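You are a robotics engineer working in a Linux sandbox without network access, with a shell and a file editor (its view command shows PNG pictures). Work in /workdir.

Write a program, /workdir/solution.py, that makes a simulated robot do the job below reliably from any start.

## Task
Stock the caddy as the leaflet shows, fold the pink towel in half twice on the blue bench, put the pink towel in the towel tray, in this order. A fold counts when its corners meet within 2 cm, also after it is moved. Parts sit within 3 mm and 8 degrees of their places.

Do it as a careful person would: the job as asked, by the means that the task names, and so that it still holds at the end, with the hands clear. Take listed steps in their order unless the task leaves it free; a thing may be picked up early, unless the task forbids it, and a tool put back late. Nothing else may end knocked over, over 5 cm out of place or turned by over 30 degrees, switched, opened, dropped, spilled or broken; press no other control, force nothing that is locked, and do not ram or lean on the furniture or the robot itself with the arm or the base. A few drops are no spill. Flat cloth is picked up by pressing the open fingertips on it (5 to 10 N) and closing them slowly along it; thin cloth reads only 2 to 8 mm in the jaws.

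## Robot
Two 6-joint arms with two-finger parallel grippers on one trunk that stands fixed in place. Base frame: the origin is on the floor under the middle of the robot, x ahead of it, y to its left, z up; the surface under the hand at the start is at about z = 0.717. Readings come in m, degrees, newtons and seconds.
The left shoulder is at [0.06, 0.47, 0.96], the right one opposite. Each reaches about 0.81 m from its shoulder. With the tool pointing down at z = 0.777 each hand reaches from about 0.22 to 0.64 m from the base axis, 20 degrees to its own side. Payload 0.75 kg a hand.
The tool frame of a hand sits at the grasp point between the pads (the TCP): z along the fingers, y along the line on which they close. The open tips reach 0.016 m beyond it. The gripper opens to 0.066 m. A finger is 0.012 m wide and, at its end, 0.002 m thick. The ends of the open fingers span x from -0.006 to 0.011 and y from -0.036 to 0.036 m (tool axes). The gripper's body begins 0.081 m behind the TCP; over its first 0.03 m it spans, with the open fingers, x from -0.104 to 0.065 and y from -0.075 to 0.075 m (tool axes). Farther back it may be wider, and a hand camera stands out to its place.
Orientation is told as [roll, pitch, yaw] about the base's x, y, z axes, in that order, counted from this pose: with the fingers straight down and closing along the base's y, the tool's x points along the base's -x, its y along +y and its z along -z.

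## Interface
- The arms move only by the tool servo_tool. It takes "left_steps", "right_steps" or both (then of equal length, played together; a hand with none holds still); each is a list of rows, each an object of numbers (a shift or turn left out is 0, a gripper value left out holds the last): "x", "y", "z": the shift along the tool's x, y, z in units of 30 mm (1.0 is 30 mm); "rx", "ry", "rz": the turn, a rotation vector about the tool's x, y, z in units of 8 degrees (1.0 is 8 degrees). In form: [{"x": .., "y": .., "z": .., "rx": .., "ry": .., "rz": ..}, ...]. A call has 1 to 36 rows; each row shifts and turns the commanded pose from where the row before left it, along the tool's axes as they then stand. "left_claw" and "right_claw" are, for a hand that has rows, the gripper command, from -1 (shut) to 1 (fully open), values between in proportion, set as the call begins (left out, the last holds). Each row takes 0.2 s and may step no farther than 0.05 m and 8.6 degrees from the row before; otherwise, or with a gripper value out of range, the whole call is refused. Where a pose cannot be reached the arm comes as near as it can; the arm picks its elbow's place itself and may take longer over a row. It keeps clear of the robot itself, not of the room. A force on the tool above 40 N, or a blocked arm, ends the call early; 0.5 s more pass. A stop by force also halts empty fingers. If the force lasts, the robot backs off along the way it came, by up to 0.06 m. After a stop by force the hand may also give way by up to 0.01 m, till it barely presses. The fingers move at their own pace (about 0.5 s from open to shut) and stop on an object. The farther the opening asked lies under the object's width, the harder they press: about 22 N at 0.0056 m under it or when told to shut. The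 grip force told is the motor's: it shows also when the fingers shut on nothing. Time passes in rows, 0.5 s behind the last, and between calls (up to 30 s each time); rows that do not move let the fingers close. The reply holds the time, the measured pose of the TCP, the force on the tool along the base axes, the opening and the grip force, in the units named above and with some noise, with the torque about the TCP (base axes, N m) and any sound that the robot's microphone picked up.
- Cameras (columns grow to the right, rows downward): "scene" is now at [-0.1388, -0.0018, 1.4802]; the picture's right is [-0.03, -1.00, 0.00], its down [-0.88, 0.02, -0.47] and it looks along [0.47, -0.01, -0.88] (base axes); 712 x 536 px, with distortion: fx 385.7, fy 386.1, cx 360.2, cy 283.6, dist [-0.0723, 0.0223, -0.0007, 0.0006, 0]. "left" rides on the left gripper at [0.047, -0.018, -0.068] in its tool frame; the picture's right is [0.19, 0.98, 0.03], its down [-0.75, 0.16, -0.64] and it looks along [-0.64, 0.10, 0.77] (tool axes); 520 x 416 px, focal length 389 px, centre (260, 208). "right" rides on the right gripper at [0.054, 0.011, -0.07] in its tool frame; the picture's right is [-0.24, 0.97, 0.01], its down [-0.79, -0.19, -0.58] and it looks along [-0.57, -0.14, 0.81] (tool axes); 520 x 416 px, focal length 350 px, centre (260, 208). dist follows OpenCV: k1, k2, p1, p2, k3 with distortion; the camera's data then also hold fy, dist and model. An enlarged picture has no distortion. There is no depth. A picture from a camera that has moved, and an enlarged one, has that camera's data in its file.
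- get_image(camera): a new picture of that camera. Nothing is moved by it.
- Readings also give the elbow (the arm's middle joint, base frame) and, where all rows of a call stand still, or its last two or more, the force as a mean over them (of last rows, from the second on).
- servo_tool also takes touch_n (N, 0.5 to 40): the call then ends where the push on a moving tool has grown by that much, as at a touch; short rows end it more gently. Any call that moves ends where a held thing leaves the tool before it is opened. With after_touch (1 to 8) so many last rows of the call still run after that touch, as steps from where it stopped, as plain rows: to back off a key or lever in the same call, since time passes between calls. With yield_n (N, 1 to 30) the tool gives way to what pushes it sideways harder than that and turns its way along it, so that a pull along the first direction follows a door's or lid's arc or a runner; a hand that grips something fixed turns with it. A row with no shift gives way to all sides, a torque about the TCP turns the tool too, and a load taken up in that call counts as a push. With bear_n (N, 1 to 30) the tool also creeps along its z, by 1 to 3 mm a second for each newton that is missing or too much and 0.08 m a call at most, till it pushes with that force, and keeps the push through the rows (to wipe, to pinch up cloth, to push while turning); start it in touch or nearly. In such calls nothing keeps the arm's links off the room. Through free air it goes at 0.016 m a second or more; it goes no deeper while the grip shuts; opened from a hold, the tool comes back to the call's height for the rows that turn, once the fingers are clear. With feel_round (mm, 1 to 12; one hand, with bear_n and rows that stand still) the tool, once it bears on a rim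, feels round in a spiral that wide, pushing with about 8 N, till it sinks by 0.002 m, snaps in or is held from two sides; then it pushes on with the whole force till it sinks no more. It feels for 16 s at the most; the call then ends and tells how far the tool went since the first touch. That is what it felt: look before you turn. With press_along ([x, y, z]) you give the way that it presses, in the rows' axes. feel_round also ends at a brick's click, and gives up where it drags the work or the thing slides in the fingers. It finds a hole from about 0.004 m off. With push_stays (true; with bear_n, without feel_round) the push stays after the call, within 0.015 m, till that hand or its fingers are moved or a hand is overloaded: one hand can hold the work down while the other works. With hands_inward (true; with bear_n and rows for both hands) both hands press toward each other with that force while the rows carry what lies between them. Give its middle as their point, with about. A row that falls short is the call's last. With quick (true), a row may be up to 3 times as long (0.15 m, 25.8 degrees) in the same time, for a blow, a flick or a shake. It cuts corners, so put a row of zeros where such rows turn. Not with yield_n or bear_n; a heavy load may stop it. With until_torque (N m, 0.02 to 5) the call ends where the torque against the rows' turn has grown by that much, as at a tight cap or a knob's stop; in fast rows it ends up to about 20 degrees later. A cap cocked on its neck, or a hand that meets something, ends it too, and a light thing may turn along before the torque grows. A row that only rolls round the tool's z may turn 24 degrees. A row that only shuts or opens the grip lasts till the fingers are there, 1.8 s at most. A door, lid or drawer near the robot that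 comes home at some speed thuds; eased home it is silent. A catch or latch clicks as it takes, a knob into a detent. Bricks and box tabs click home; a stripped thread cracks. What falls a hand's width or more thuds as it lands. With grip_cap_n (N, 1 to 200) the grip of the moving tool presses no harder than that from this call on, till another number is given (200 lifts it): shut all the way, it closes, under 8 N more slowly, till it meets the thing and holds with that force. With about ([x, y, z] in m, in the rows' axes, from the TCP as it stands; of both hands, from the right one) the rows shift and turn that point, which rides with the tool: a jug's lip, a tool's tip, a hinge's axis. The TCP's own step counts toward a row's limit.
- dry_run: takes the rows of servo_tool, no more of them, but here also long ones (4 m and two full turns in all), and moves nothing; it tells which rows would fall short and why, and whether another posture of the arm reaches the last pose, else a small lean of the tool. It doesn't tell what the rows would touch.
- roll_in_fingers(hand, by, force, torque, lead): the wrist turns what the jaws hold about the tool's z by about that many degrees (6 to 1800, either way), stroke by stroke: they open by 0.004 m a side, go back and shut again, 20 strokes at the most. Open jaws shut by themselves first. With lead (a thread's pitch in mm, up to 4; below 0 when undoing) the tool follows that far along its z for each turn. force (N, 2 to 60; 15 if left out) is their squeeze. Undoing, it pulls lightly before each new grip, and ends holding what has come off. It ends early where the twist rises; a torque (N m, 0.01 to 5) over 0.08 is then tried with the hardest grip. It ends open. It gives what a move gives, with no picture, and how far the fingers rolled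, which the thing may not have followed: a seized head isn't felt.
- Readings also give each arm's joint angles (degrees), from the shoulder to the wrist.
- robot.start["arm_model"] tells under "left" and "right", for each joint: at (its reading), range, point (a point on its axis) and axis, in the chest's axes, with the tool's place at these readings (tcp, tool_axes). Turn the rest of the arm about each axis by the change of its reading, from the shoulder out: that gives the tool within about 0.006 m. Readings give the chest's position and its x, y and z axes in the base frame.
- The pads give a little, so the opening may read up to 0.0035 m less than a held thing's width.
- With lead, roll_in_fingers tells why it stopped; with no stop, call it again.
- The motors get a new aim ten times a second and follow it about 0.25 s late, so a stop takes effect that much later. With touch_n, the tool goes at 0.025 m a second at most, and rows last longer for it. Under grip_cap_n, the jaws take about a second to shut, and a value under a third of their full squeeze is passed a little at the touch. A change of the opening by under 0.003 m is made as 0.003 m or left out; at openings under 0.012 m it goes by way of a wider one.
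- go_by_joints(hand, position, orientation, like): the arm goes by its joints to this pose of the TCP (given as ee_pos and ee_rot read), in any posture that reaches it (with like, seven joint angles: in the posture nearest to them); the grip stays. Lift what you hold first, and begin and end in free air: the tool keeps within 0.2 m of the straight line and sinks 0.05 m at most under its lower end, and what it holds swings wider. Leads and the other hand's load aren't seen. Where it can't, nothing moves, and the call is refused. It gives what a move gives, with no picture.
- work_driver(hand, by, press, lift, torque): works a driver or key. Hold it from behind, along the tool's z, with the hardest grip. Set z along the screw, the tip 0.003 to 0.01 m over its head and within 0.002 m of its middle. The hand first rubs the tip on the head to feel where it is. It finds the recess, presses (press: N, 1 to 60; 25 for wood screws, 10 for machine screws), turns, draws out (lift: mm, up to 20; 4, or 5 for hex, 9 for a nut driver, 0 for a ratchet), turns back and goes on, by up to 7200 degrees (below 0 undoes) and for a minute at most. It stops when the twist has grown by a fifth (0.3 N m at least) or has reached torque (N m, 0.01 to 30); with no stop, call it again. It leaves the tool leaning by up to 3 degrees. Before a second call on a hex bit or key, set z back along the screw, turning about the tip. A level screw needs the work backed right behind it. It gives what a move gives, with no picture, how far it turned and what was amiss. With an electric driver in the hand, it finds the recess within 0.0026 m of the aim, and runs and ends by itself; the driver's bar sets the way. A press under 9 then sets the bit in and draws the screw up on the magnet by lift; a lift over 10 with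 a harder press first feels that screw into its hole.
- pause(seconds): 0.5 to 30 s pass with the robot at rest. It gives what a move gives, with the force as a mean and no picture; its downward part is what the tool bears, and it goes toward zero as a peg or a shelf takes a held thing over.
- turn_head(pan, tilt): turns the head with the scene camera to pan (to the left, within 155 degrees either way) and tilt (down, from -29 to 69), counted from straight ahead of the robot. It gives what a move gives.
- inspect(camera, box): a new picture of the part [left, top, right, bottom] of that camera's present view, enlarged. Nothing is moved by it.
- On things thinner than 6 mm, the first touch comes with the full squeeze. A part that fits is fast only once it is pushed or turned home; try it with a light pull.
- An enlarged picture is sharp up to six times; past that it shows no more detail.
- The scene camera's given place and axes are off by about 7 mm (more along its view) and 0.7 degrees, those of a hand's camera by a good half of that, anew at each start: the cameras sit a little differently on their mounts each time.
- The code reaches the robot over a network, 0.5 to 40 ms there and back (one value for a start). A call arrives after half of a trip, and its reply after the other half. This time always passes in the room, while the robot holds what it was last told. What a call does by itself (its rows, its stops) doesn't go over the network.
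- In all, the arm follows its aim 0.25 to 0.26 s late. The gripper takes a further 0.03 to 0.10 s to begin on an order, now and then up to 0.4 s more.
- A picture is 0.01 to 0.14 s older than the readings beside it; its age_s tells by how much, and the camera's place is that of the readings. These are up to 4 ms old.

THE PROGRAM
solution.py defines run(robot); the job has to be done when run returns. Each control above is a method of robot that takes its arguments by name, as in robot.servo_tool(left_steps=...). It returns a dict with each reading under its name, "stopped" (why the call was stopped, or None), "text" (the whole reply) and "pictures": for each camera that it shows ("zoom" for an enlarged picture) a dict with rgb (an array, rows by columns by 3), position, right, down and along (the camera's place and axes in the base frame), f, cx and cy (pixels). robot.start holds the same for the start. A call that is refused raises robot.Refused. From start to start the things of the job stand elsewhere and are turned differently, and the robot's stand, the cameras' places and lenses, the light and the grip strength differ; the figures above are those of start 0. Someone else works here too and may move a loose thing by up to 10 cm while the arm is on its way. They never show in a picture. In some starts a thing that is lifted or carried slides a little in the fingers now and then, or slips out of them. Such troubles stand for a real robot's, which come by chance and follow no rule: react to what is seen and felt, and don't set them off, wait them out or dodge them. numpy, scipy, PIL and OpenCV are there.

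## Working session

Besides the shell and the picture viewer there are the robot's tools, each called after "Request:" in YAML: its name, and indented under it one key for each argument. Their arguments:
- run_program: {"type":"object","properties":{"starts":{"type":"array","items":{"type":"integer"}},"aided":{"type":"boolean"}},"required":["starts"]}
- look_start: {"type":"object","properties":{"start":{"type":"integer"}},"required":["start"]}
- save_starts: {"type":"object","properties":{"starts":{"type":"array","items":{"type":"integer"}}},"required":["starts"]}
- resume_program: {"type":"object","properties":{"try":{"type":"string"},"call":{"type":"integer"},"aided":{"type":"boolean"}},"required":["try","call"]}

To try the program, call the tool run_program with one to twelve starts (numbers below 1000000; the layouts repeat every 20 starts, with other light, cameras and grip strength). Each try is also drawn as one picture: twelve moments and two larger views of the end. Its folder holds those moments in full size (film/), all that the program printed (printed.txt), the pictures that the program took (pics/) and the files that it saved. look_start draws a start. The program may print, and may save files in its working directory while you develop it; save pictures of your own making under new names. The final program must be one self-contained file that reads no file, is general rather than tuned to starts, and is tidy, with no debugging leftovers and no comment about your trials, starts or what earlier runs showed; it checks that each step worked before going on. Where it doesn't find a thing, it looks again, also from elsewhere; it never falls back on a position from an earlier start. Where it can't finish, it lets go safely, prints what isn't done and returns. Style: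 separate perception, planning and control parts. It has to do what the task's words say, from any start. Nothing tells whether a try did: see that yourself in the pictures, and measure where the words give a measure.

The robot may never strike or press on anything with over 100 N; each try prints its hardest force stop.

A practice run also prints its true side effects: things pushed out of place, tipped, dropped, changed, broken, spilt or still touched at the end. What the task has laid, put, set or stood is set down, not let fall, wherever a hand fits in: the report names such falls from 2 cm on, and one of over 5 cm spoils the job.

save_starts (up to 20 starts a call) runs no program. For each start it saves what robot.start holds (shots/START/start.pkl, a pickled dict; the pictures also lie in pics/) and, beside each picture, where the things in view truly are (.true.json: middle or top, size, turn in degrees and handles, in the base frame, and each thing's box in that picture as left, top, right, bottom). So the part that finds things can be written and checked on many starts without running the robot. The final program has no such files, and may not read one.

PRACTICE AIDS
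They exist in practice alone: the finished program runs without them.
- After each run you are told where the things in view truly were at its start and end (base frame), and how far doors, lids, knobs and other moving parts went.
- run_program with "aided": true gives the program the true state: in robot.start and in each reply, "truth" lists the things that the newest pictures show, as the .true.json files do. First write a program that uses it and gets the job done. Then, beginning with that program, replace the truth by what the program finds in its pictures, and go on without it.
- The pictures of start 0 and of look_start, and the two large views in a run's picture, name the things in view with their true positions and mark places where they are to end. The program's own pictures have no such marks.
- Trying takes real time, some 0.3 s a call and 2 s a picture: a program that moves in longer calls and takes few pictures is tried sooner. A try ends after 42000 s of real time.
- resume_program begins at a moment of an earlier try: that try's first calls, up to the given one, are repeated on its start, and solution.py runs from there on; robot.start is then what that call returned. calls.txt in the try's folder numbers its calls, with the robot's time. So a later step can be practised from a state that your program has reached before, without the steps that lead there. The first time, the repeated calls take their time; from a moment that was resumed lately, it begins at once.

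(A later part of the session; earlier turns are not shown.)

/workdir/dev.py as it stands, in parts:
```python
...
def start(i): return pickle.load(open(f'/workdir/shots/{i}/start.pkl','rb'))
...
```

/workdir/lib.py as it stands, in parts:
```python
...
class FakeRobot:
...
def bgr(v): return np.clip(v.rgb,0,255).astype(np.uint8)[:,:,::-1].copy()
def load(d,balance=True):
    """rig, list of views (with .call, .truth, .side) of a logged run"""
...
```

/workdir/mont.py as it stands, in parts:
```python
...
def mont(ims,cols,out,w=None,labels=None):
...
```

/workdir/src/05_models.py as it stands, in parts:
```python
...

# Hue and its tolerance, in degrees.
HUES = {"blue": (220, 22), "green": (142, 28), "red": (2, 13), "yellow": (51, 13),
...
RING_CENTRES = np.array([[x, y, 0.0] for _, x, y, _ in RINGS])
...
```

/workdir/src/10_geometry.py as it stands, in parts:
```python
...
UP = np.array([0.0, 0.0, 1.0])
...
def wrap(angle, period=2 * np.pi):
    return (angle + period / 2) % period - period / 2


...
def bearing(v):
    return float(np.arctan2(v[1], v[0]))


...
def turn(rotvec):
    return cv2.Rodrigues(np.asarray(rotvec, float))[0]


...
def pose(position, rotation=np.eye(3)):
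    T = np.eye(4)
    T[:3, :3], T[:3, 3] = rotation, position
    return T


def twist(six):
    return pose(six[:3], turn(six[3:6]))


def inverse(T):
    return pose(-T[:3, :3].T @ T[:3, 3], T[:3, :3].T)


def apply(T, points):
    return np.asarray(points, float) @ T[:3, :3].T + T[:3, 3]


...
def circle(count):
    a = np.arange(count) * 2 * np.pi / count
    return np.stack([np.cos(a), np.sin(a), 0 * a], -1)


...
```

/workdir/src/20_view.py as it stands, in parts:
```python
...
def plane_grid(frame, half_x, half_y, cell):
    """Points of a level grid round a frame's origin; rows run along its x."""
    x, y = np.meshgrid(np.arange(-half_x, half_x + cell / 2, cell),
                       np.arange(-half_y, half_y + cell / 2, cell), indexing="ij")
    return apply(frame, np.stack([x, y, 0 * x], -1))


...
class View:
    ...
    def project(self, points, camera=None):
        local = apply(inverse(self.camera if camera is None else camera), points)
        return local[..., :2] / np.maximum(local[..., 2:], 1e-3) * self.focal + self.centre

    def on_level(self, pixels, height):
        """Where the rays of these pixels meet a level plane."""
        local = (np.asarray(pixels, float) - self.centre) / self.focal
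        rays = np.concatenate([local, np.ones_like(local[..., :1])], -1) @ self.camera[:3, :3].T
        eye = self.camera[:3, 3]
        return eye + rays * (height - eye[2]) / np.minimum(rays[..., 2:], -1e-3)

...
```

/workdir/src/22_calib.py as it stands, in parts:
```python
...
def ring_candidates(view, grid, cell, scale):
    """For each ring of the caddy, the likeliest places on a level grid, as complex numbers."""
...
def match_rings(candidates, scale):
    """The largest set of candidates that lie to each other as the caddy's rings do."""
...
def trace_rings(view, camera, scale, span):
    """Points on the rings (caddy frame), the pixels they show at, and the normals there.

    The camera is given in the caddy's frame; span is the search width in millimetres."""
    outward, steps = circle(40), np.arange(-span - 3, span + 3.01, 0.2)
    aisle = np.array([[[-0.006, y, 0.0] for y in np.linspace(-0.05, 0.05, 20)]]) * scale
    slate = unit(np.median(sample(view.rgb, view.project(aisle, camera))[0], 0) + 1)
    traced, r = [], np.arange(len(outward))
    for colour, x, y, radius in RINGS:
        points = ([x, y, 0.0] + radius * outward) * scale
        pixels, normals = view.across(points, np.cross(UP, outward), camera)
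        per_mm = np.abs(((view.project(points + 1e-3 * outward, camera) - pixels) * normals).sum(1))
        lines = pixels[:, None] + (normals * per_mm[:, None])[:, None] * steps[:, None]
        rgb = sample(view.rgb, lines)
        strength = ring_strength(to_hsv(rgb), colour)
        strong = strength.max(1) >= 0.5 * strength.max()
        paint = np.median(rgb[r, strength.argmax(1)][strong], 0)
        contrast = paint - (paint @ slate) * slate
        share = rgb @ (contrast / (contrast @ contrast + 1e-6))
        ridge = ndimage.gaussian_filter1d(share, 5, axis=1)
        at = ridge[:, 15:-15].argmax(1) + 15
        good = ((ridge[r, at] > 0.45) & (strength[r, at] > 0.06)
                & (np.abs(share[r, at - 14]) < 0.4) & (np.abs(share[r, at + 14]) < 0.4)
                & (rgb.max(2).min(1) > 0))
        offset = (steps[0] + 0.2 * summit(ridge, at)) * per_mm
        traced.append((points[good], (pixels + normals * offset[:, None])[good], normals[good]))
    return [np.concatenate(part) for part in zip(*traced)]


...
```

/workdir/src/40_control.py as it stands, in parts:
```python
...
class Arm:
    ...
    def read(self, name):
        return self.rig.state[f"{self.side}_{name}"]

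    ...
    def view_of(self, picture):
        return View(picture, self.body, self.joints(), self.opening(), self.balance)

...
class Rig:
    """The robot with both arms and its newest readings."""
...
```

```bash
cd /workdir && cat src/40_control.py src/50_task.py devhook.py build.sh lib.py ex1.py mont.py dev.py
```

```text
# ======================================================================
# Control
# ======================================================================

# Friction: a joint trails its command by PLAY; the shoulder also hangs by DROOP.
PLAY = np.radians([0.2, 0.5, 0.3, 0.1, 0.1, 0.1])
DROOP = np.radians([0.0, -0.35, 0.0, 0.0, 0.0, 0.0])
MOST_ROWS = 36


class Failure(Exception):
    """A step of the job could not be done."""


class Arm:
    """One arm. Poses given to it and by it are true ones, as far as it is calibrated."""

    def __init__(self, rig, side):
        self.rig, self.side = rig, side
        start = rig.robot.start
        chest = pose(start["chest position"],
                     Rotation.from_matrix(np.array(start["chest axes"]).T).as_matrix())
        self.body = Body(Chain(start["arm_model"][side], chest),
                         inverse(self.reading()) @ told_camera(start["pictures"][side]))
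        self.command = self.reading()
        self.command_known = True
        self.trim = np.zeros(6)
        self.balance = np.ones(3)

    def read(self, name):
        return self.rig.state[f"{self.side}_{name}"]

    def reading(self):
        rotation = Rotation.from_euler("xyz", self.read("ee_rot"), degrees=True).as_matrix()
        return pose(self.read("ee_pos"), rotation @ FINGERS_DOWN)

    def joints(self):
        chain = self.body.chain
        return chain.solve(self.reading(), np.radians(self.read("joint angles"))[chain.used])

    def where(self):
        return self.body.tool(self.joints())

    def aim(self):
        """The pose that the hand was last sent to."""
        return self.body.tool(self.body.chain.solve(self.command, self.joints()) - self.trim)

    def opening(self):
        return self.read("finger_gap")

    def view_of(self, picture):
        return View(picture, self.body, self.joints(), self.opening(), self.balance)

    def look(self):
        return self.view_of(self.rig.robot.get_image(camera=self.side)["pictures"][self.side])

    def commands_for(self, path):
        """Commanded poses that take the hand along a path, leading each joint by its play."""
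        q = self.body.joints_for(self.aim(), self.joints())
        commands = []
        for T in path:
            before, q = q, self.body.joints_for(T, q)
            lead = DROOP + PLAY * np.sign(q - before) - self.trim
            self.trim = self.trim + lead * np.minimum(np.abs(q - before) / np.radians(1.0), 1)
            commands.append(self.body.chain.forward(q + self.trim))
        return commands

    def move(self, *stops, speed=0.17, rest=0, opening=None, **options):
        """Goes through the stops in straight lines; False if the move was cut short."""
        path = trace_path([self.aim(), *stops], speed)
        return self.rig.play({self: self.commands_for(path + path[-1:] * rest)},
                             {self: opening}, **options)

    def grip(self, opening, rest=2, **options):
        return self.rig.play({self: [self.command] * rest}, {self: opening}, **options)

    def nudge(self, target, point):
        """One correction toward the target; what counts most is where a point of the tool is."""
        q = self.joints()
        now, J = self.body.chain.forward(q + self.body.errors[:6], True)
        J[:3] += np.cross(J[3:].T, now[:3, :3] @ point).T
        error = np.r_[apply(target, point) - apply(now, point),
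                      rotvec(target[:3, :3] @ now[:3, :3].T)]
        weights = 1 / np.array([0.0003, 0.0003, 0.0008, 0.008, 0.008, 0.006])
        effort = np.diag(1 / np.radians([0.5, 0.3, 0.4, 0.15, 0.2, 1.0]))
        change = np.linalg.lstsq(np.vstack([J * weights[:, None], effort]),
                                 np.r_[error * weights, np.zeros(6)], rcond=None)[0]
        commanded = self.body.chain.solve(self.command, q) + 0.8 * change
        self.trim = commanded - self.body.joints_for(target, q)
        return self.rig.play({self: [self.body.chain.forward(commanded)] * 2}, {})

    def miss(self, target, point):
        """How far a point of the tool is beside its target, and how far above it."""
        error = apply(self.where(), point) - apply(target, point)
        return float(np.hypot(*error[:2])), float(error[2])

    def settle(self, target, point=TIP, beside=0.0006, above=0.002, tries=10):
        for _ in range(tries):
            side, height = self.miss(target, point)
            if side < beside and abs(height) < above:
                return True
            if max(side, abs(height)) > 0.02 or not self.nudge(target, point):
                break
        return False


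def trace_path(stops, speed):
    """Poses, one for each row, along straight lines through the stops."""
    path = []
    for A, B in zip(stops, stops[1:]):
        swing = 4 * np.linalg.norm(rotvec(A[:3, :3].T @ between(A, B, 0.25)[:3, :3]))
        rows = max(np.linalg.norm(B[:3, 3] - A[:3, 3]) / (0.2 * speed), swing / np.radians(6.5), 1)
        rows = int(np.ceil(rows))
        path += [between(A, B, (k + 1) / rows) for k in range(rows)]
    return path


def row_between(A, B):
    step = inverse(A) @ B
    values = np.r_[step[:3, 3] / 0.03, np.degrees(rotvec(step[:3, :3])) / 8]
    return dict(zip(("x", "y", "z", "rx", "ry", "rz"), map(float, values)))


def rows_needed(A, B):
    step = inverse(A) @ B
    return int(max(np.linalg.norm(step[:3, 3]) / 0.048,
                   np.linalg.norm(rotvec(step[:3, :3])) / np.radians(8.3))) + 1


class Rig:
    """The robot with both arms and its newest readings."""

    def __init__(self, robot):
        self.robot, self.state = robot, robot.start
        self.left, self.right = Arm(self, "left"), Arm(self, "right")

    def play(self, commands, openings, **options):
        """Plays equally long lists of commanded poses; False if that was cut short."""
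        arms = list(commands)
        steps, last = [], [arm.command for arm in arms]
        for poses in zip(*commands.values()):
            count = max(rows_needed(A, B) for A, B in zip(last, poses))
            steps += [[between(A, B, (k + 1) / count) for A, B in zip(last, poses)]
                      for k in range(count)]
            last = poses
        return all(self._call(arms, steps[first:first + MOST_ROWS], openings, options)
                   for first in range(0, len(steps), MOST_ROWS))

    def _call(self, arms, steps, openings, options):
        call = dict(options)
        for arm, poses in zip(arms, zip(*steps)):
            call[f"{arm.side}_steps"] = [row_between(A, B)
                                         for A, B in zip((arm.command, *poses), poses)]
            if openings.get(arm) is not None:
                share = np.clip(openings[arm] / FULL_OPENING, 0, 1)
                call[f"{arm.side}_claw"] = float(2 * share - 1)
        self.state = self.robot.servo_tool(**call)
        whole = not self.state["stopped"] and "out of reach" not in self.state["text"]
        for arm, last in zip(arms, steps[-1]):
            arm.command = last
            if not whole:
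                arm.command, arm.trim = arm.reading(), np.zeros(6)
        return whole


# ======================================================================
# The job
# ======================================================================

# Distance, yaw, lean and roll of the looks at the caddy that calibrate the left arm.
CALIBRATION_LOOKS = ((0.40, 0, 10, 0), (0.30, -70, 0, 0), (0.27, -40, -18, 0), (0.30, 0, -8, -18),
                     (0.24, 0, 0, 0), (0.27, 80, -8, 0), (0.33, 35, 10, 10))


def search_caddy(arm):
    """A first view that shows the caddy, and the caddy as it is seen there."""
    height = TOLD_BENCH_HEIGHT + 0.03
    view = arm.view_of(arm.rig.robot.start["pictures"][arm.side])
    lookouts = [pose([0.33, y, 1.05], hand_rotation(0.0, np.radians(lean)))
                for lean in (-5, -30) for y in (0.32, 0.15, 0.5, 0.0)]
    while True:
        caddy = find_caddy(view, height)
        if caddy:
            return view, caddy
        if not lookouts:
            raise Failure("the caddy was not found")
        arm.move(lookouts.pop(0), rest=4)
        view = arm.look()


def measure_caddy(arm):
    """Finds the caddy and calibrates the arm on its rings."""
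    view, caddy = search_caddy(arm)
    views, found = [view], [(view, caddy)]
    height = TOLD_BENCH_HEIGHT + 0.03
    middle = view.on_level(view.project(caddy.frame[:3, 3]), height)
    for farther in (0.0, 0.03):
        for distance, *angles in CALIBRATION_LOOKS:
            T = viewpoint(arm.body, middle, distance + farther, *angles)
            T[2, 3] = max(T[2, 3], height + 0.12)
            while arm.body.chain.spare_reach(T) < 0.03:
                T = shifted(T, 0.01 * unit(arm.body.chain.shoulder - T[:3, 3]))
            arm.move(T, rest=5)
            views.append(arm.look())
            seen = find_caddy(views[-1], height)
            if seen:
                found.append((views[-1], seen))
        if len(found) >= 6:
            caddy, miss = calibrate_on_caddy(arm.body, views, found)
            note("calib", len(found), miss, np.degrees(arm.body.errors[:6]), arm.body.errors[6:], caddy)
            if miss < 1.0:
                return caddy, views
    raise Failure("the caddy could not be measured")



# ---- development hooks (not part of the final program)
import pickle, time, traceback
np.set_printoptions(precision=4, suppress=True, linewidth=220)
_OUT = []
_SPY = []
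def note(*a):
    s = _SPY[0] if _SPY else None
    _OUT.append((f"[{len(s.calls)} {s.t:.0f}s] " if s else "") + " ".join(str(np.round(x, 4)) if isinstance(x, (float, np.floating, tuple)) else str(x) for x in a).replace("\n", " "))
class Spy:
    def __init__(self, robot):
        self.r = robot; self.start = robot.start; self.Refused = robot.Refused; self.calls = []; self.t = 0; self.truth = robot.start.get("truth")
    def __getattr__(self, name):
        def call(**k):
            r = getattr(self.r, name)(**k)
            self.calls.append((name, k, r)); self.t = r.get("t", self.t); self.truth = r.get("truth") or self.truth
            if r.get("stopped") or "out of reach" in r["text"] or "sound" in r["text"]:
                note("!!", r.get("stopped"), {a: r[a] for a in r if "reach" in a or "sound" in a})
            return r
        return call
def true(name):
    return [t for t in (_SPY[0].truth or []) if t["name"] == name] if _SPY else []
_run = run
def run(robot):
    spy = Spy(robot); _SPY[:] = [spy]; del _OUT[:]; t0 = time.time(); c0 = time.process_time()
    try:
        _run(spy)
    except Exception:
        note(traceback.format_exc().replace("\n", " // ")); print(traceback.format_exc()[-600:])
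    note("wall", time.time() - t0, "cpu", time.process_time() - c0)
    open("out.txt", "w").write("\n".join(_OUT) + "\n")
    pickle.dump(dict(start=robot.start, calls=spy.calls, keep=KEEP), open("log.pkl", "wb"))
KEEP = {}
#!/bin/bash
# usage: build.sh [extra experiment file]
cd /workdir; cat src/*.py $1 devhook.py > solution.py; python3 -m py_compile solution.py
import glob
def note(*a): print(*a)
def true(n): return []
KEEP={}
for _f in sorted(glob.glob('/workdir/src/*.py')): exec(compile(open(_f).read(),_f,'exec'))
from dev import start,truth,rmat,mont,pickle,json
class FakeRobot:
    def __init__(s,st): s.start=st
def bgr(v): return np.clip(v.rgb,0,255).astype(np.uint8)[:,:,::-1].copy()
def load(d,balance=True):
    """rig, list of views (with .call, .truth, .side) of a logged run"""
    L=pickle.load(open(d+'/log.pkl','rb'));rig=Rig(FakeRobot(L['start']));K=L['keep'];V=[]
    for a in(rig.left,rig.right):
        if a.side in K: a.body.errors=K[a.side]
        if balance and a.side+'_balance' in K: a.balance=K[a.side+'_balance']
    for i,(name,k,r) in enumerate(L['calls']):
        if 'left_ee_pos' in r: rig.state=r
        if name in('get_image','inspect') and k['camera']!='scene':
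            v=getattr(rig,k['camera']).view_of(list(r['pictures'].values())[0]);v.call=i+1;v.truth=r.get('truth');v.side=k['camera'];V.append(v)
    return rig,V,(Caddy(*K['caddy']) if 'caddy' in K else None),L
def run(robot):
    rig=Rig(robot);arm=rig.left
    rig.right.move(parking_pose(rig.right.body))
    caddy,views=measure_caddy(arm);KEEP['left']=arm.body.errors;KEEP['caddy']=(caddy.frame,caddy.scale)
    yaw=np.degrees(bearing(caddy.frame[:3,0]))
    for x,y,d,a,l,r in((-.17,0.0,.40,0,-22,0),(-.23,.06,.33,0,-25,-10),(-.23,-.06,.33,0,-25,10),(-.14,0,.34,-40,0,0)):
        arm.move(viewpoint(arm.body,apply(caddy.frame,[x,y,0]),d,yaw+a,l,r),rest=5);arm.look()
    for n in('mouthwash beaker','polish tub','brushing timer','microbrush tube','varnish bottle','floss dispenser','mixing pot'):
        t=[t for t in robot.start['truth'] if t['name']==n][0];p=np.r_[t['centre'][:2],caddy.board_height+.10]
        R=hand_rotation(0,0);T=pose(p-R@TIP-[.035,0,0],R)
        arm.move(shifted(T,UP*.03),T,rest=2);m=[arm.miss(T,TIP)]
        for i in range(6): arm.nudge(T,TIP);m.append(arm.miss(T,TIP))
        note((np.array(m).T*1e3).round(1));v=arm.look()
        if robot.start['left_ee_pos'][0]==0.3377:
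            arm.move(viewpoint(arm.body,np.array(t['centre']),.32,-80 if t['centre'][1]>.33 else 50,20),rest=5);v=arm.look()
            u=v.project(t['centre']);robot.inspect(camera='left',box=[int(u[0]-60),int(u[1]-48),int(u[0]+60),int(u[1]+48)])
import sys,cv2,numpy as np
def mont(ims,cols,out,w=None,labels=None):
    ims=[cv2.imread(i) if isinstance(i,str) else i for i in ims]
    if w: ims=[cv2.resize(i,(w,int(i.shape[0]*w/i.shape[1])),interpolation=cv2.INTER_AREA) for i in ims]
    H=max(i.shape[0] for i in ims);W=max(i.shape[1] for i in ims)
    rows=-(-len(ims)//cols);M=np.zeros((rows*H,cols*W,3),np.uint8)
    for k,i in enumerate(ims):
        y,x=k//cols*H,k%cols*W
        M[y:y+i.shape[0],x:x+i.shape[1]]=i
        if labels: cv2.putText(M,labels[k],(x+3,y+14),0,0.5,(0,255,255),1)
    cv2.imwrite(out,M)
if __name__=='__main__':
    f=sys.argv[4:]
    mont(f,int(sys.argv[2]),sys.argv[1],int(sys.argv[3]) or None,[x.split('/')[-1][:-4] for x in f])
import json,pickle,numpy as np,cv2
from scipy.spatial.transform import Rotation as Rot
from mont import mont
np.set_printoptions(precision=4,suppress=True,linewidth=200)
def start(i): return pickle.load(open(f'/workdir/shots/{i}/start.pkl','rb'))
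def truth(i):
    T={}
    for c in ('scene','left','right'):
        for t in json.load(open(f'/workdir/shots/{i}/pics/000_{c}.true.json'))['things']:
            t.pop('box',None)
            if t not in T.get(t['name'],[]): T.setdefault(t['name'],[]).append(t)
    return T
def rmat(rpy): return Rot.from_euler('xyz',rpy,degrees=True).as_matrix()@np.diag([-1.,1,-1])
def proj(p,X):
    R=np.array([p['right'],p['down'],p['along']]);c=(np.asarray(X)-p['position'])@R.T
    x,y=c[...,0]/c[...,2],c[...,1]/c[...,2]
    if 'dist' in p:
        k1,k2,p1,p2,k3=p['dist'];r=x*x+y*y;g=1+k1*r+k2*r*r+k3*r**3
        x,y=x*g+2*p1*x*y+p2*(r+2*x*x),y*g+p1*(r+2*y*y)+2*p2*x*y
    return np.stack([p['f']*x+p['cx'],p.get('fy',p['f'])*y+p['cy']],-1)
```

```bash
cd /workdir && ls runs | tail -8 && cat > tmp/a.py <<'E'
import sys; sys.path.insert(0,'/workdir')
from lib import *
import glob
d=glob.glob('runs/008_start0')[0]
rig,V,caddy,L=load(d)
print(len(V))
mont([bgr(v) for v in V[7:11]],2,'tmp/m1.png',w=520)
Z=[v for v in V if v.focal>600]
mont([bgr(v) for v in Z],4,'tmp/m2.png',w=400)
rig,V,caddy,L=load('runs/008_start18')
mont([bgr(v) for v in V[:6]],3,'tmp/m3.png',w=400)
E
python3 tmp/a.py
```

```text
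007_start0
007_start10
007_start14
007_start18
008_start0
008_start10
008_start14
008_start18
32
```

View /workdir/tmp/m1.png

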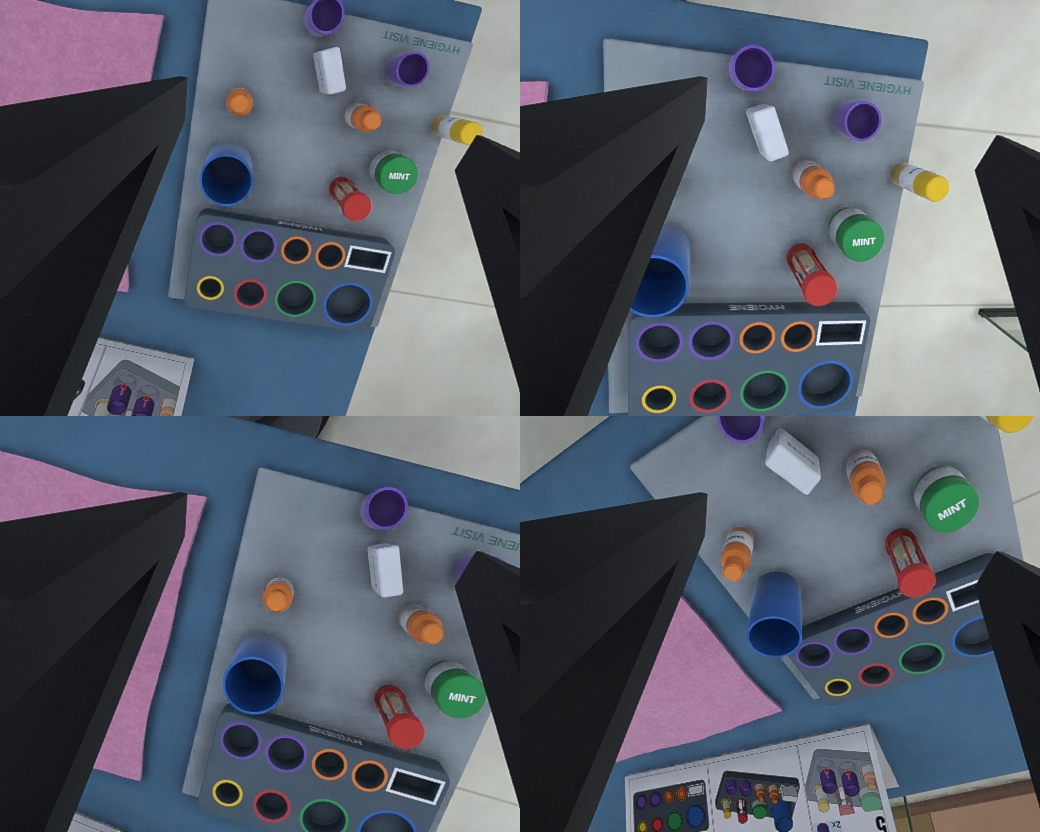

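View /workdir/tmp/m2.png

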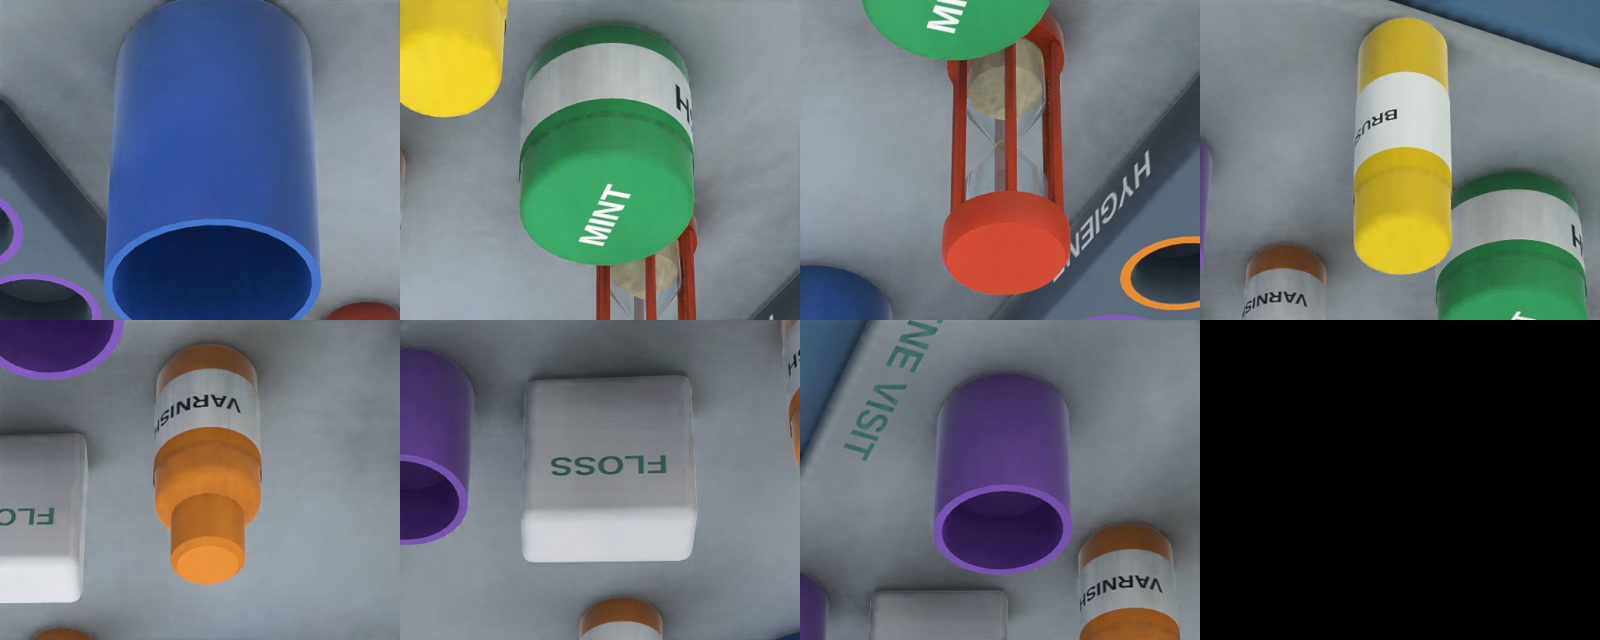

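View /workdir/tmp/m3.png

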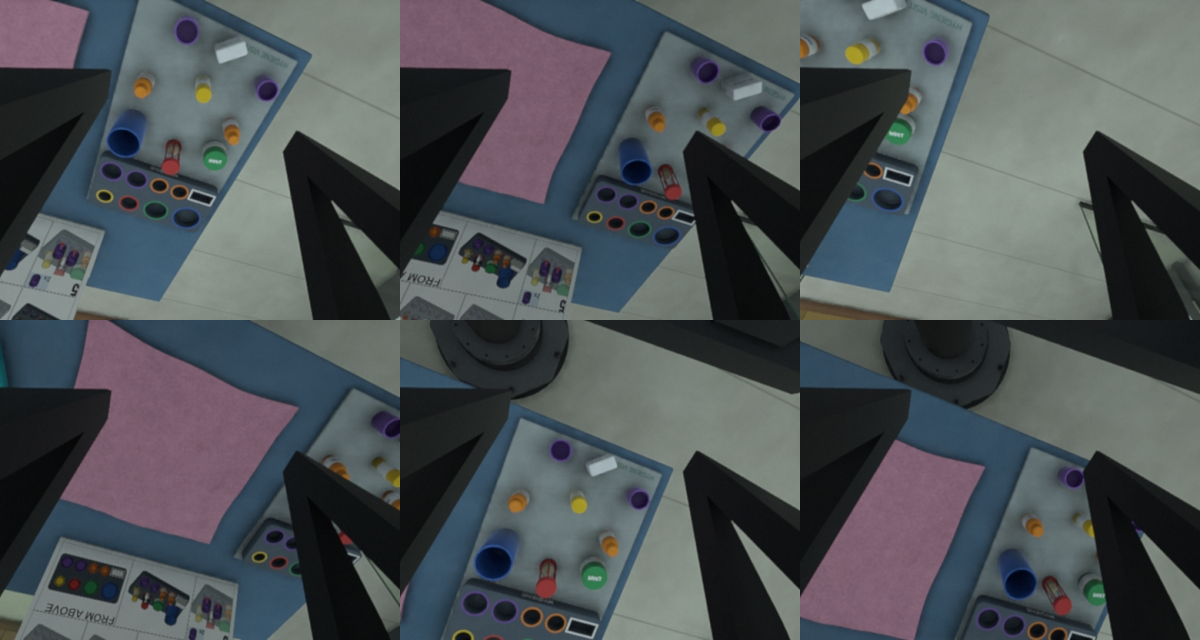

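```bash
cd /workdir && cat > tmp/a.py <<'E'
import sys; sys.path.insert(0,'/workdir')
from lib import *
def dbg(view,height=.747,scale=1.0):
    ahead = view.on_level(view.centre * [1.0, 0.7], height)
    matched = match_rings(ring_candidates(view, plane_grid(pose(ahead), 0.36, 0.36, 0.002),0.002, scale), scale)
    out=[len(matched)]
    if len(matched) < 4: return out
    model = RING_CENTRES[list(matched)] * scale
    places = np.array(list(matched.values()))
    flat = model[:, 0] + 1j * model[:, 1]
    rotation = turn(UP * np.angle(np.vdot(flat - flat.mean(), places - places.mean())))
    seen = np.stack([places.real, places.imag, np.full(len(places), height)], -1)
    camera = inverse(pose(seen.mean(0) - rotation @ model.mean(0), rotation)) @ view.camera
    pixels = view.project(seen)
    camera = camera @ twist(least_squares(lambda z: np.r_[(view.project(model, camera @ twist(z)) - pixels).ravel() / 2,z[:3] / 0.03, z[3:] / 0.08], np.zeros(6), loss="soft_l1").x)
    for span in (6, 3, 2):
        points, pixels, normals = trace_rings(view, camera, scale, span)
        out.append(len(points))
        if len(points)<10: return out
        fit = least_squares(lambda z: ((view.project(points, camera @ twist(z)) - pixels) * normals).sum(1),np.zeros(6), loss="cauchy", f_scale=0.5)
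        camera = camera @ twist(fit.x)
    return out+[int(np.sum(np.abs(fit.fun) < 0.4))]
for i in range(20):
    st=start(i);rig=Rig(FakeRobot(st));v=rig.left.view_of(st['pictures']['left'])
    g=v.rgb[(v.clear>0)&(v.hsv[...,1]<.25)&(v.hsv[...,2]>.25)]
    print(i,dbg(v),np.median(g,0).round(), np.percentile(v.rgb.max(2)[v.clear>0],[50,90,99]))
rig,V,caddy,L=load('runs/008_start18')
for v in V: print(dbg(v))
E
python3 tmp/a.py
```

```text
0 [8, 262, 268, 269, 269] [157. 159. 154.] [133. 180. 198.]
1 [8, 320, 320, 320, 320] [169. 156. 139.] [118. 223. 233.]
2 [8, 296, 302, 302, 302] [161. 176. 188.] [181. 236. 255.]
3 [7, 244, 238, 239, 239] [168. 167. 152.] [146. 183. 202.]
4 [6, 230, 230, 230, 230] [191. 189. 176.] [142. 204. 217.]
5 [8, 177, 177, 177, 177] [159. 144. 146.] [149. 229. 247.]
6 [8, 234, 233, 233, 233] [150. 157. 153.] [150. 215. 225.]
7 [8, 292, 293, 292, 292] [126. 132. 132.] [128. 162. 199.]
8 [8, 308, 309, 309, 309] [195. 183. 161.] [159. 221. 233.]
9 [8, 159, 150, 149, 149] [142. 145. 161.] [149. 184. 201.]
10 [8, 207, 192, 194, 194] [157. 163. 159.] [145. 189. 200.]
11 [8, 191, 185, 183, 183] [125. 130. 134.] [132. 177. 190.]
12 [8, 175, 171, 163, 163] [171. 179. 177.] [164. 225. 240.]
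13 [8, 279, 266, 266, 266] [117. 124. 119.] [113. 186. 197.]
14 [8, 226, 269, 268, 268] [156. 165. 169.] [172. 238. 255.]
15 [7, 251, 252, 251, 250] [192. 194. 170.] [165. 208. 216.]
16 [6, 212, 209, 208, 205] [239. 237. 236.] [218. 255. 255.]
17 [7, 223, 223, 222, 222] [188. 177. 169.] [175. 202. 220.]
18 [8, 0] [121. 123. 121.] [114. 140. 151.]
19 [8, 33, 15, 16, 16] [145. 146. 132.] [141. 197. 216.]
[8, 0]
[8, 0]
[3]
[5, 0]
[5, 54, 40, 45, 45]
[4, 13, 15, 13, 13]
[4, 57, 59, 57, 55]
[3]
```

```bash
cd /workdir && python3 - <<'E'
import re
s=open('src/22_calib.py').read()
s=s.replace("""        per_mm = np.abs(((view.project(points + 1e-3 * outward, camera) - pixels) * normals).sum(1))
""","""        per_mm = np.abs(((view.project(points + 1e-3 * outward, camera) - pixels) * normals).sum(1))
        per_mm = np.hypot(per_mm, BLUR_ALLOWANCE)
""")
open('src/22_calib.py','w').write(s)
s=open('src/05_models.py').read()
s=s.replace("# Hue and its","# Pixels by which a soft lens widens a line.\nBLUR_ALLOWANCE = 1.2\n# Hue and its")
open('src/05_models.py','w').write(s)
E
python3 tmp/a.py
```

```text
0 [8, 297, 297, 297, 297] [157. 159. 154.] [133. 180. 198.]
1 [8, 320, 320, 320, 320] [169. 156. 139.] [118. 223. 233.]
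2 [8, 320, 320, 320, 320] [161. 176. 188.] [181. 236. 255.]
3 [7, 253, 252, 252, 252] [168. 167. 152.] [146. 183. 202.]
4 [6, 231, 231, 231, 231] [191. 189. 176.] [142. 204. 217.]
5 [8, 315, 317, 317, 317] [159. 144. 146.] [149. 229. 247.]
6 [8, 312, 314, 314, 314] [150. 157. 153.] [150. 215. 225.]
7 [8, 305, 305, 305, 305] [126. 132. 132.] [128. 162. 199.]
8 [8, 309, 310, 310, 310] [195. 183. 161.] [159. 221. 233.]
9 [8, 317, 317, 317, 317] [142. 145. 161.] [149. 184. 201.]
10 [8, 319, 320, 320, 320] [157. 163. 159.] [145. 189. 200.]
11 [8, 319, 320, 320, 320] [125. 130. 134.] [132. 177. 190.]
12 [8, 316, 316, 316, 316] [171. 179. 177.] [164. 225. 240.]
13 [8, 310, 311, 311, 311] [117. 124. 119.] [113. 186. 197.]
14 [8, 319, 320, 320, 320] [156. 165. 169.] [172. 238. 255.]
15 [7, 250, 253, 253, 252] [192. 194. 170.] [165. 208. 216.]
16 [6, 250, 249, 249, 246] [239. 237. 236.] [218. 255. 255.]
17 [7, 238, 236, 236, 236] [188. 177. 169.] [175. 202. 220.]
18 [8, 311, 315, 316, 277] [121. 123. 121.] [114. 140. 151.]
19 [8, 317, 320, 320, 320] [145. 146. 132.] [141. 197. 216.]
[8, 314, 315, 315, 284]
[8, 304, 309, 308, 256]
[3]
[5, 147, 151, 151, 115]
[5, 155, 180, 180, 178]
[4, 111, 117, 120, 105]
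[4, 86, 86, 86, 75]
[3]
```

```bash
cd /workdir && cat >> lib.py <<'E'
def truth_map(caddy,tr):
    """transform from true base frame to the arm's calibrated frame, by the caddy"""
    t=[t for t in tr if t['name']=='hygiene caddy'][0]
    yaw=bearing(caddy.frame[:3,0]);ty=yaw+wrap(np.radians(t['turn'] if 'turn' in t else t['yaw'])-yaw,np.pi/2)
    F=pose([t['centre'][0],t['centre'][1],t['centre'][2]+t['size'][2]/2],turn(UP*ty))
    return caddy.frame@inverse(F)
E
cat > tmp/a.py <<'E'
import sys; sys.path.insert(0,'/workdir')
from lib import *
rig,V,caddy,L=load('runs/008_start0')
for t in L['start']['truth']:
    if t['name'] in('hygiene caddy','floss dispenser','varnish bottle','towel tray','hygiene set-up board'): print(t)
j=json.load(open('start0/pics/000_scene.json'));print(j.keys())
import os;print(os.listdir('start0/pics'),os.listdir('tmp')[:60])
E
python3 tmp/a.py
```

```text
{'name': 'varnish bottle', 'centre': [0.354, 0.378, 0.755], 'size': [0.024, 0.024, 0.058], 'yaw': -130.0, 'tilt': 0, 'foot_top_z': [0.726, 0.784]}
{'name': 'varnish bottle', 'centre': [0.366, 0.258, 0.755], 'size': [0.024, 0.024, 0.058], 'yaw': -88.0, 'tilt': 0, 'foot_top_z': [0.726, 0.784]}
{'name': 'floss dispenser', 'centre': [0.32, 0.334, 0.748], 'size': [0.039, 0.017, 0.045], 'yaw': 26.0, 'tilt': 0, 'foot_top_z': [0.726, 0.77]}
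{'name': 'towel tray', 'top': [0.433, -0.288, 0.721], 'size': [0.207, 0.207], 'yaw': -81.0}
{'name': 'hygiene set-up board', 'centre': [0.435, 0.347, 0.721], 'size': [0.266, 0.341, 0.008], 'yaw': -88.0, 'tilt': 0, 'foot_top_z': [0.717, 0.726]}
{'name': 'hygiene caddy', 'centre': [0.541, 0.351, 0.737], 'size': [0.223, 0.117, 0.023], 'yaw': -88.0, 'tilt': 0, 'foot_top_z': [0.725, 0.749]}
{'name': 'towel tray', 'centre': [0.433, -0.288, 0.728], 'size': [0.216, 0.216, 0.021], 'yaw': -81.0, 'tilt': 0, 'foot_top_z': [0.717, 0.738]}
dict_keys(['position', 'right', 'down', 'along', 'f', 'cx', 'cy', 'fy', 'dist', 'model', 'age_s'])
['000_scene.png', '000_left.json', '000_left.png', '000_scene.json', '000_right.png', '000_right.json'] ['m2.png', 'm0.png', 'a.png', 'lay.png', 'm1.png', 'a.py', 'm3.png', 'b.png', 'an1.pkl']
```

```bash
cd /workdir && ls runs; ls runs/001_start0/pics | head -20; cat > tmp/a.py <<'E'
import sys; sys.path.insert(0,'/workdir')
from lib import *
rig,V,caddy,L=load('runs/008_start0')
M=truth_map(caddy,L['start']['truth']);s=caddy.scale
print(M)
P={'mouthwash beaker':[(0,25),(72,25),(72,23)],'polish tub':[(0,19),(1,20),(7,20),(26,20),(30,20),(42,20)],
'brushing timer':[(0,13),(1.5,14.5),(9,14.5),(61,14.5),(68.5,14.5),(70,13)],'microbrush tube':[(0,11),(19,11),(43,11),(64,11)],
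'varnish bottle':[(0,12.5),(9,12.5),(30,12.5),(42,12.5),(44,8),(60,8)],'floss dispenser':[], 'mixing pot':[(0,16),(36,16),(36,14)]}
Z=[v for v in V if v.focal>600];ims=[]
for (n,pr),v in zip(P.items(),Z):
    t=[t for t in L['start']['truth'] if t['name']==n][0];p=apply(M,t['centre']);p[2]=caddy.board_height
    im=bgr(v);print(im.shape)
    for z,r in pr:
        for u in v.project(p+(circle(60)*r+UP*z)*s/1000): cv2.circle(im,tuple(np.round(u).astype(int).tolist()),1,(255,255,0),-1)
    ims.append(im)
mont(ims,4,'tmp/m2.png',w=480)
E
python3 tmp/a.py
```

```text
003_start0
004_start0
004_start1
004_start3
005_start0
006_start3
007_start0
007_start10
007_start14
007_start18
008_start0
008_start10
008_start14
008_start18
[[ 1.     -0.0002  0.     -0.0014]
 [ 0.0002  1.      0.      0.005 ]
 [ 0.      0.      1.     -0.0024]
 [ 0.      0.      0.      1.    ]]
(416, 520, 3)
(416, 520, 3)
(416, 520, 3)
(416, 520, 3)
(416, 520, 3)
(416, 520, 3)
(416, 520, 3)ls: cannot access 'runs/001_start0/pics': No such file or directory
```

View /workdir/tmp/m2.png

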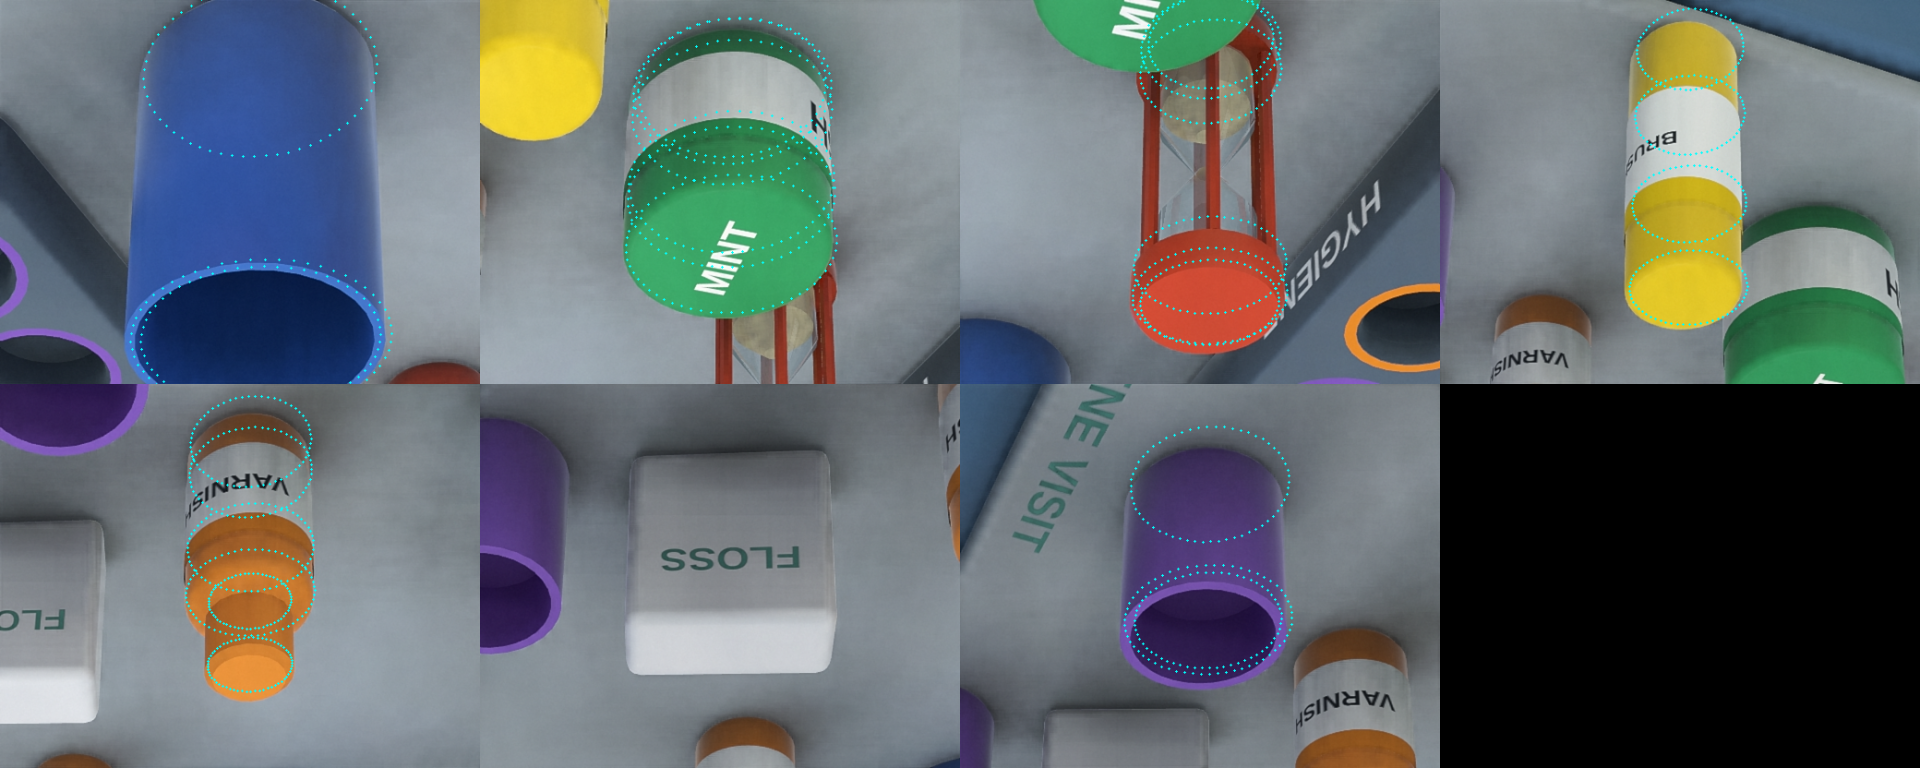

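```bash
cd /workdir && cat > tmp/a.py <<'E'
import sys; sys.path.insert(0,'/workdir')
from lib import *
ims=[]
for d in('10','14'):
    rig,V,caddy,L=load('runs/008_start'+d)
    ims+=[bgr(V[7])]+[bgr(v) for v in V[11:]]
mont(ims,4,'tmp/m2.png',w=400)
E
python3 tmp/a.py
```

```text
(no output)
```

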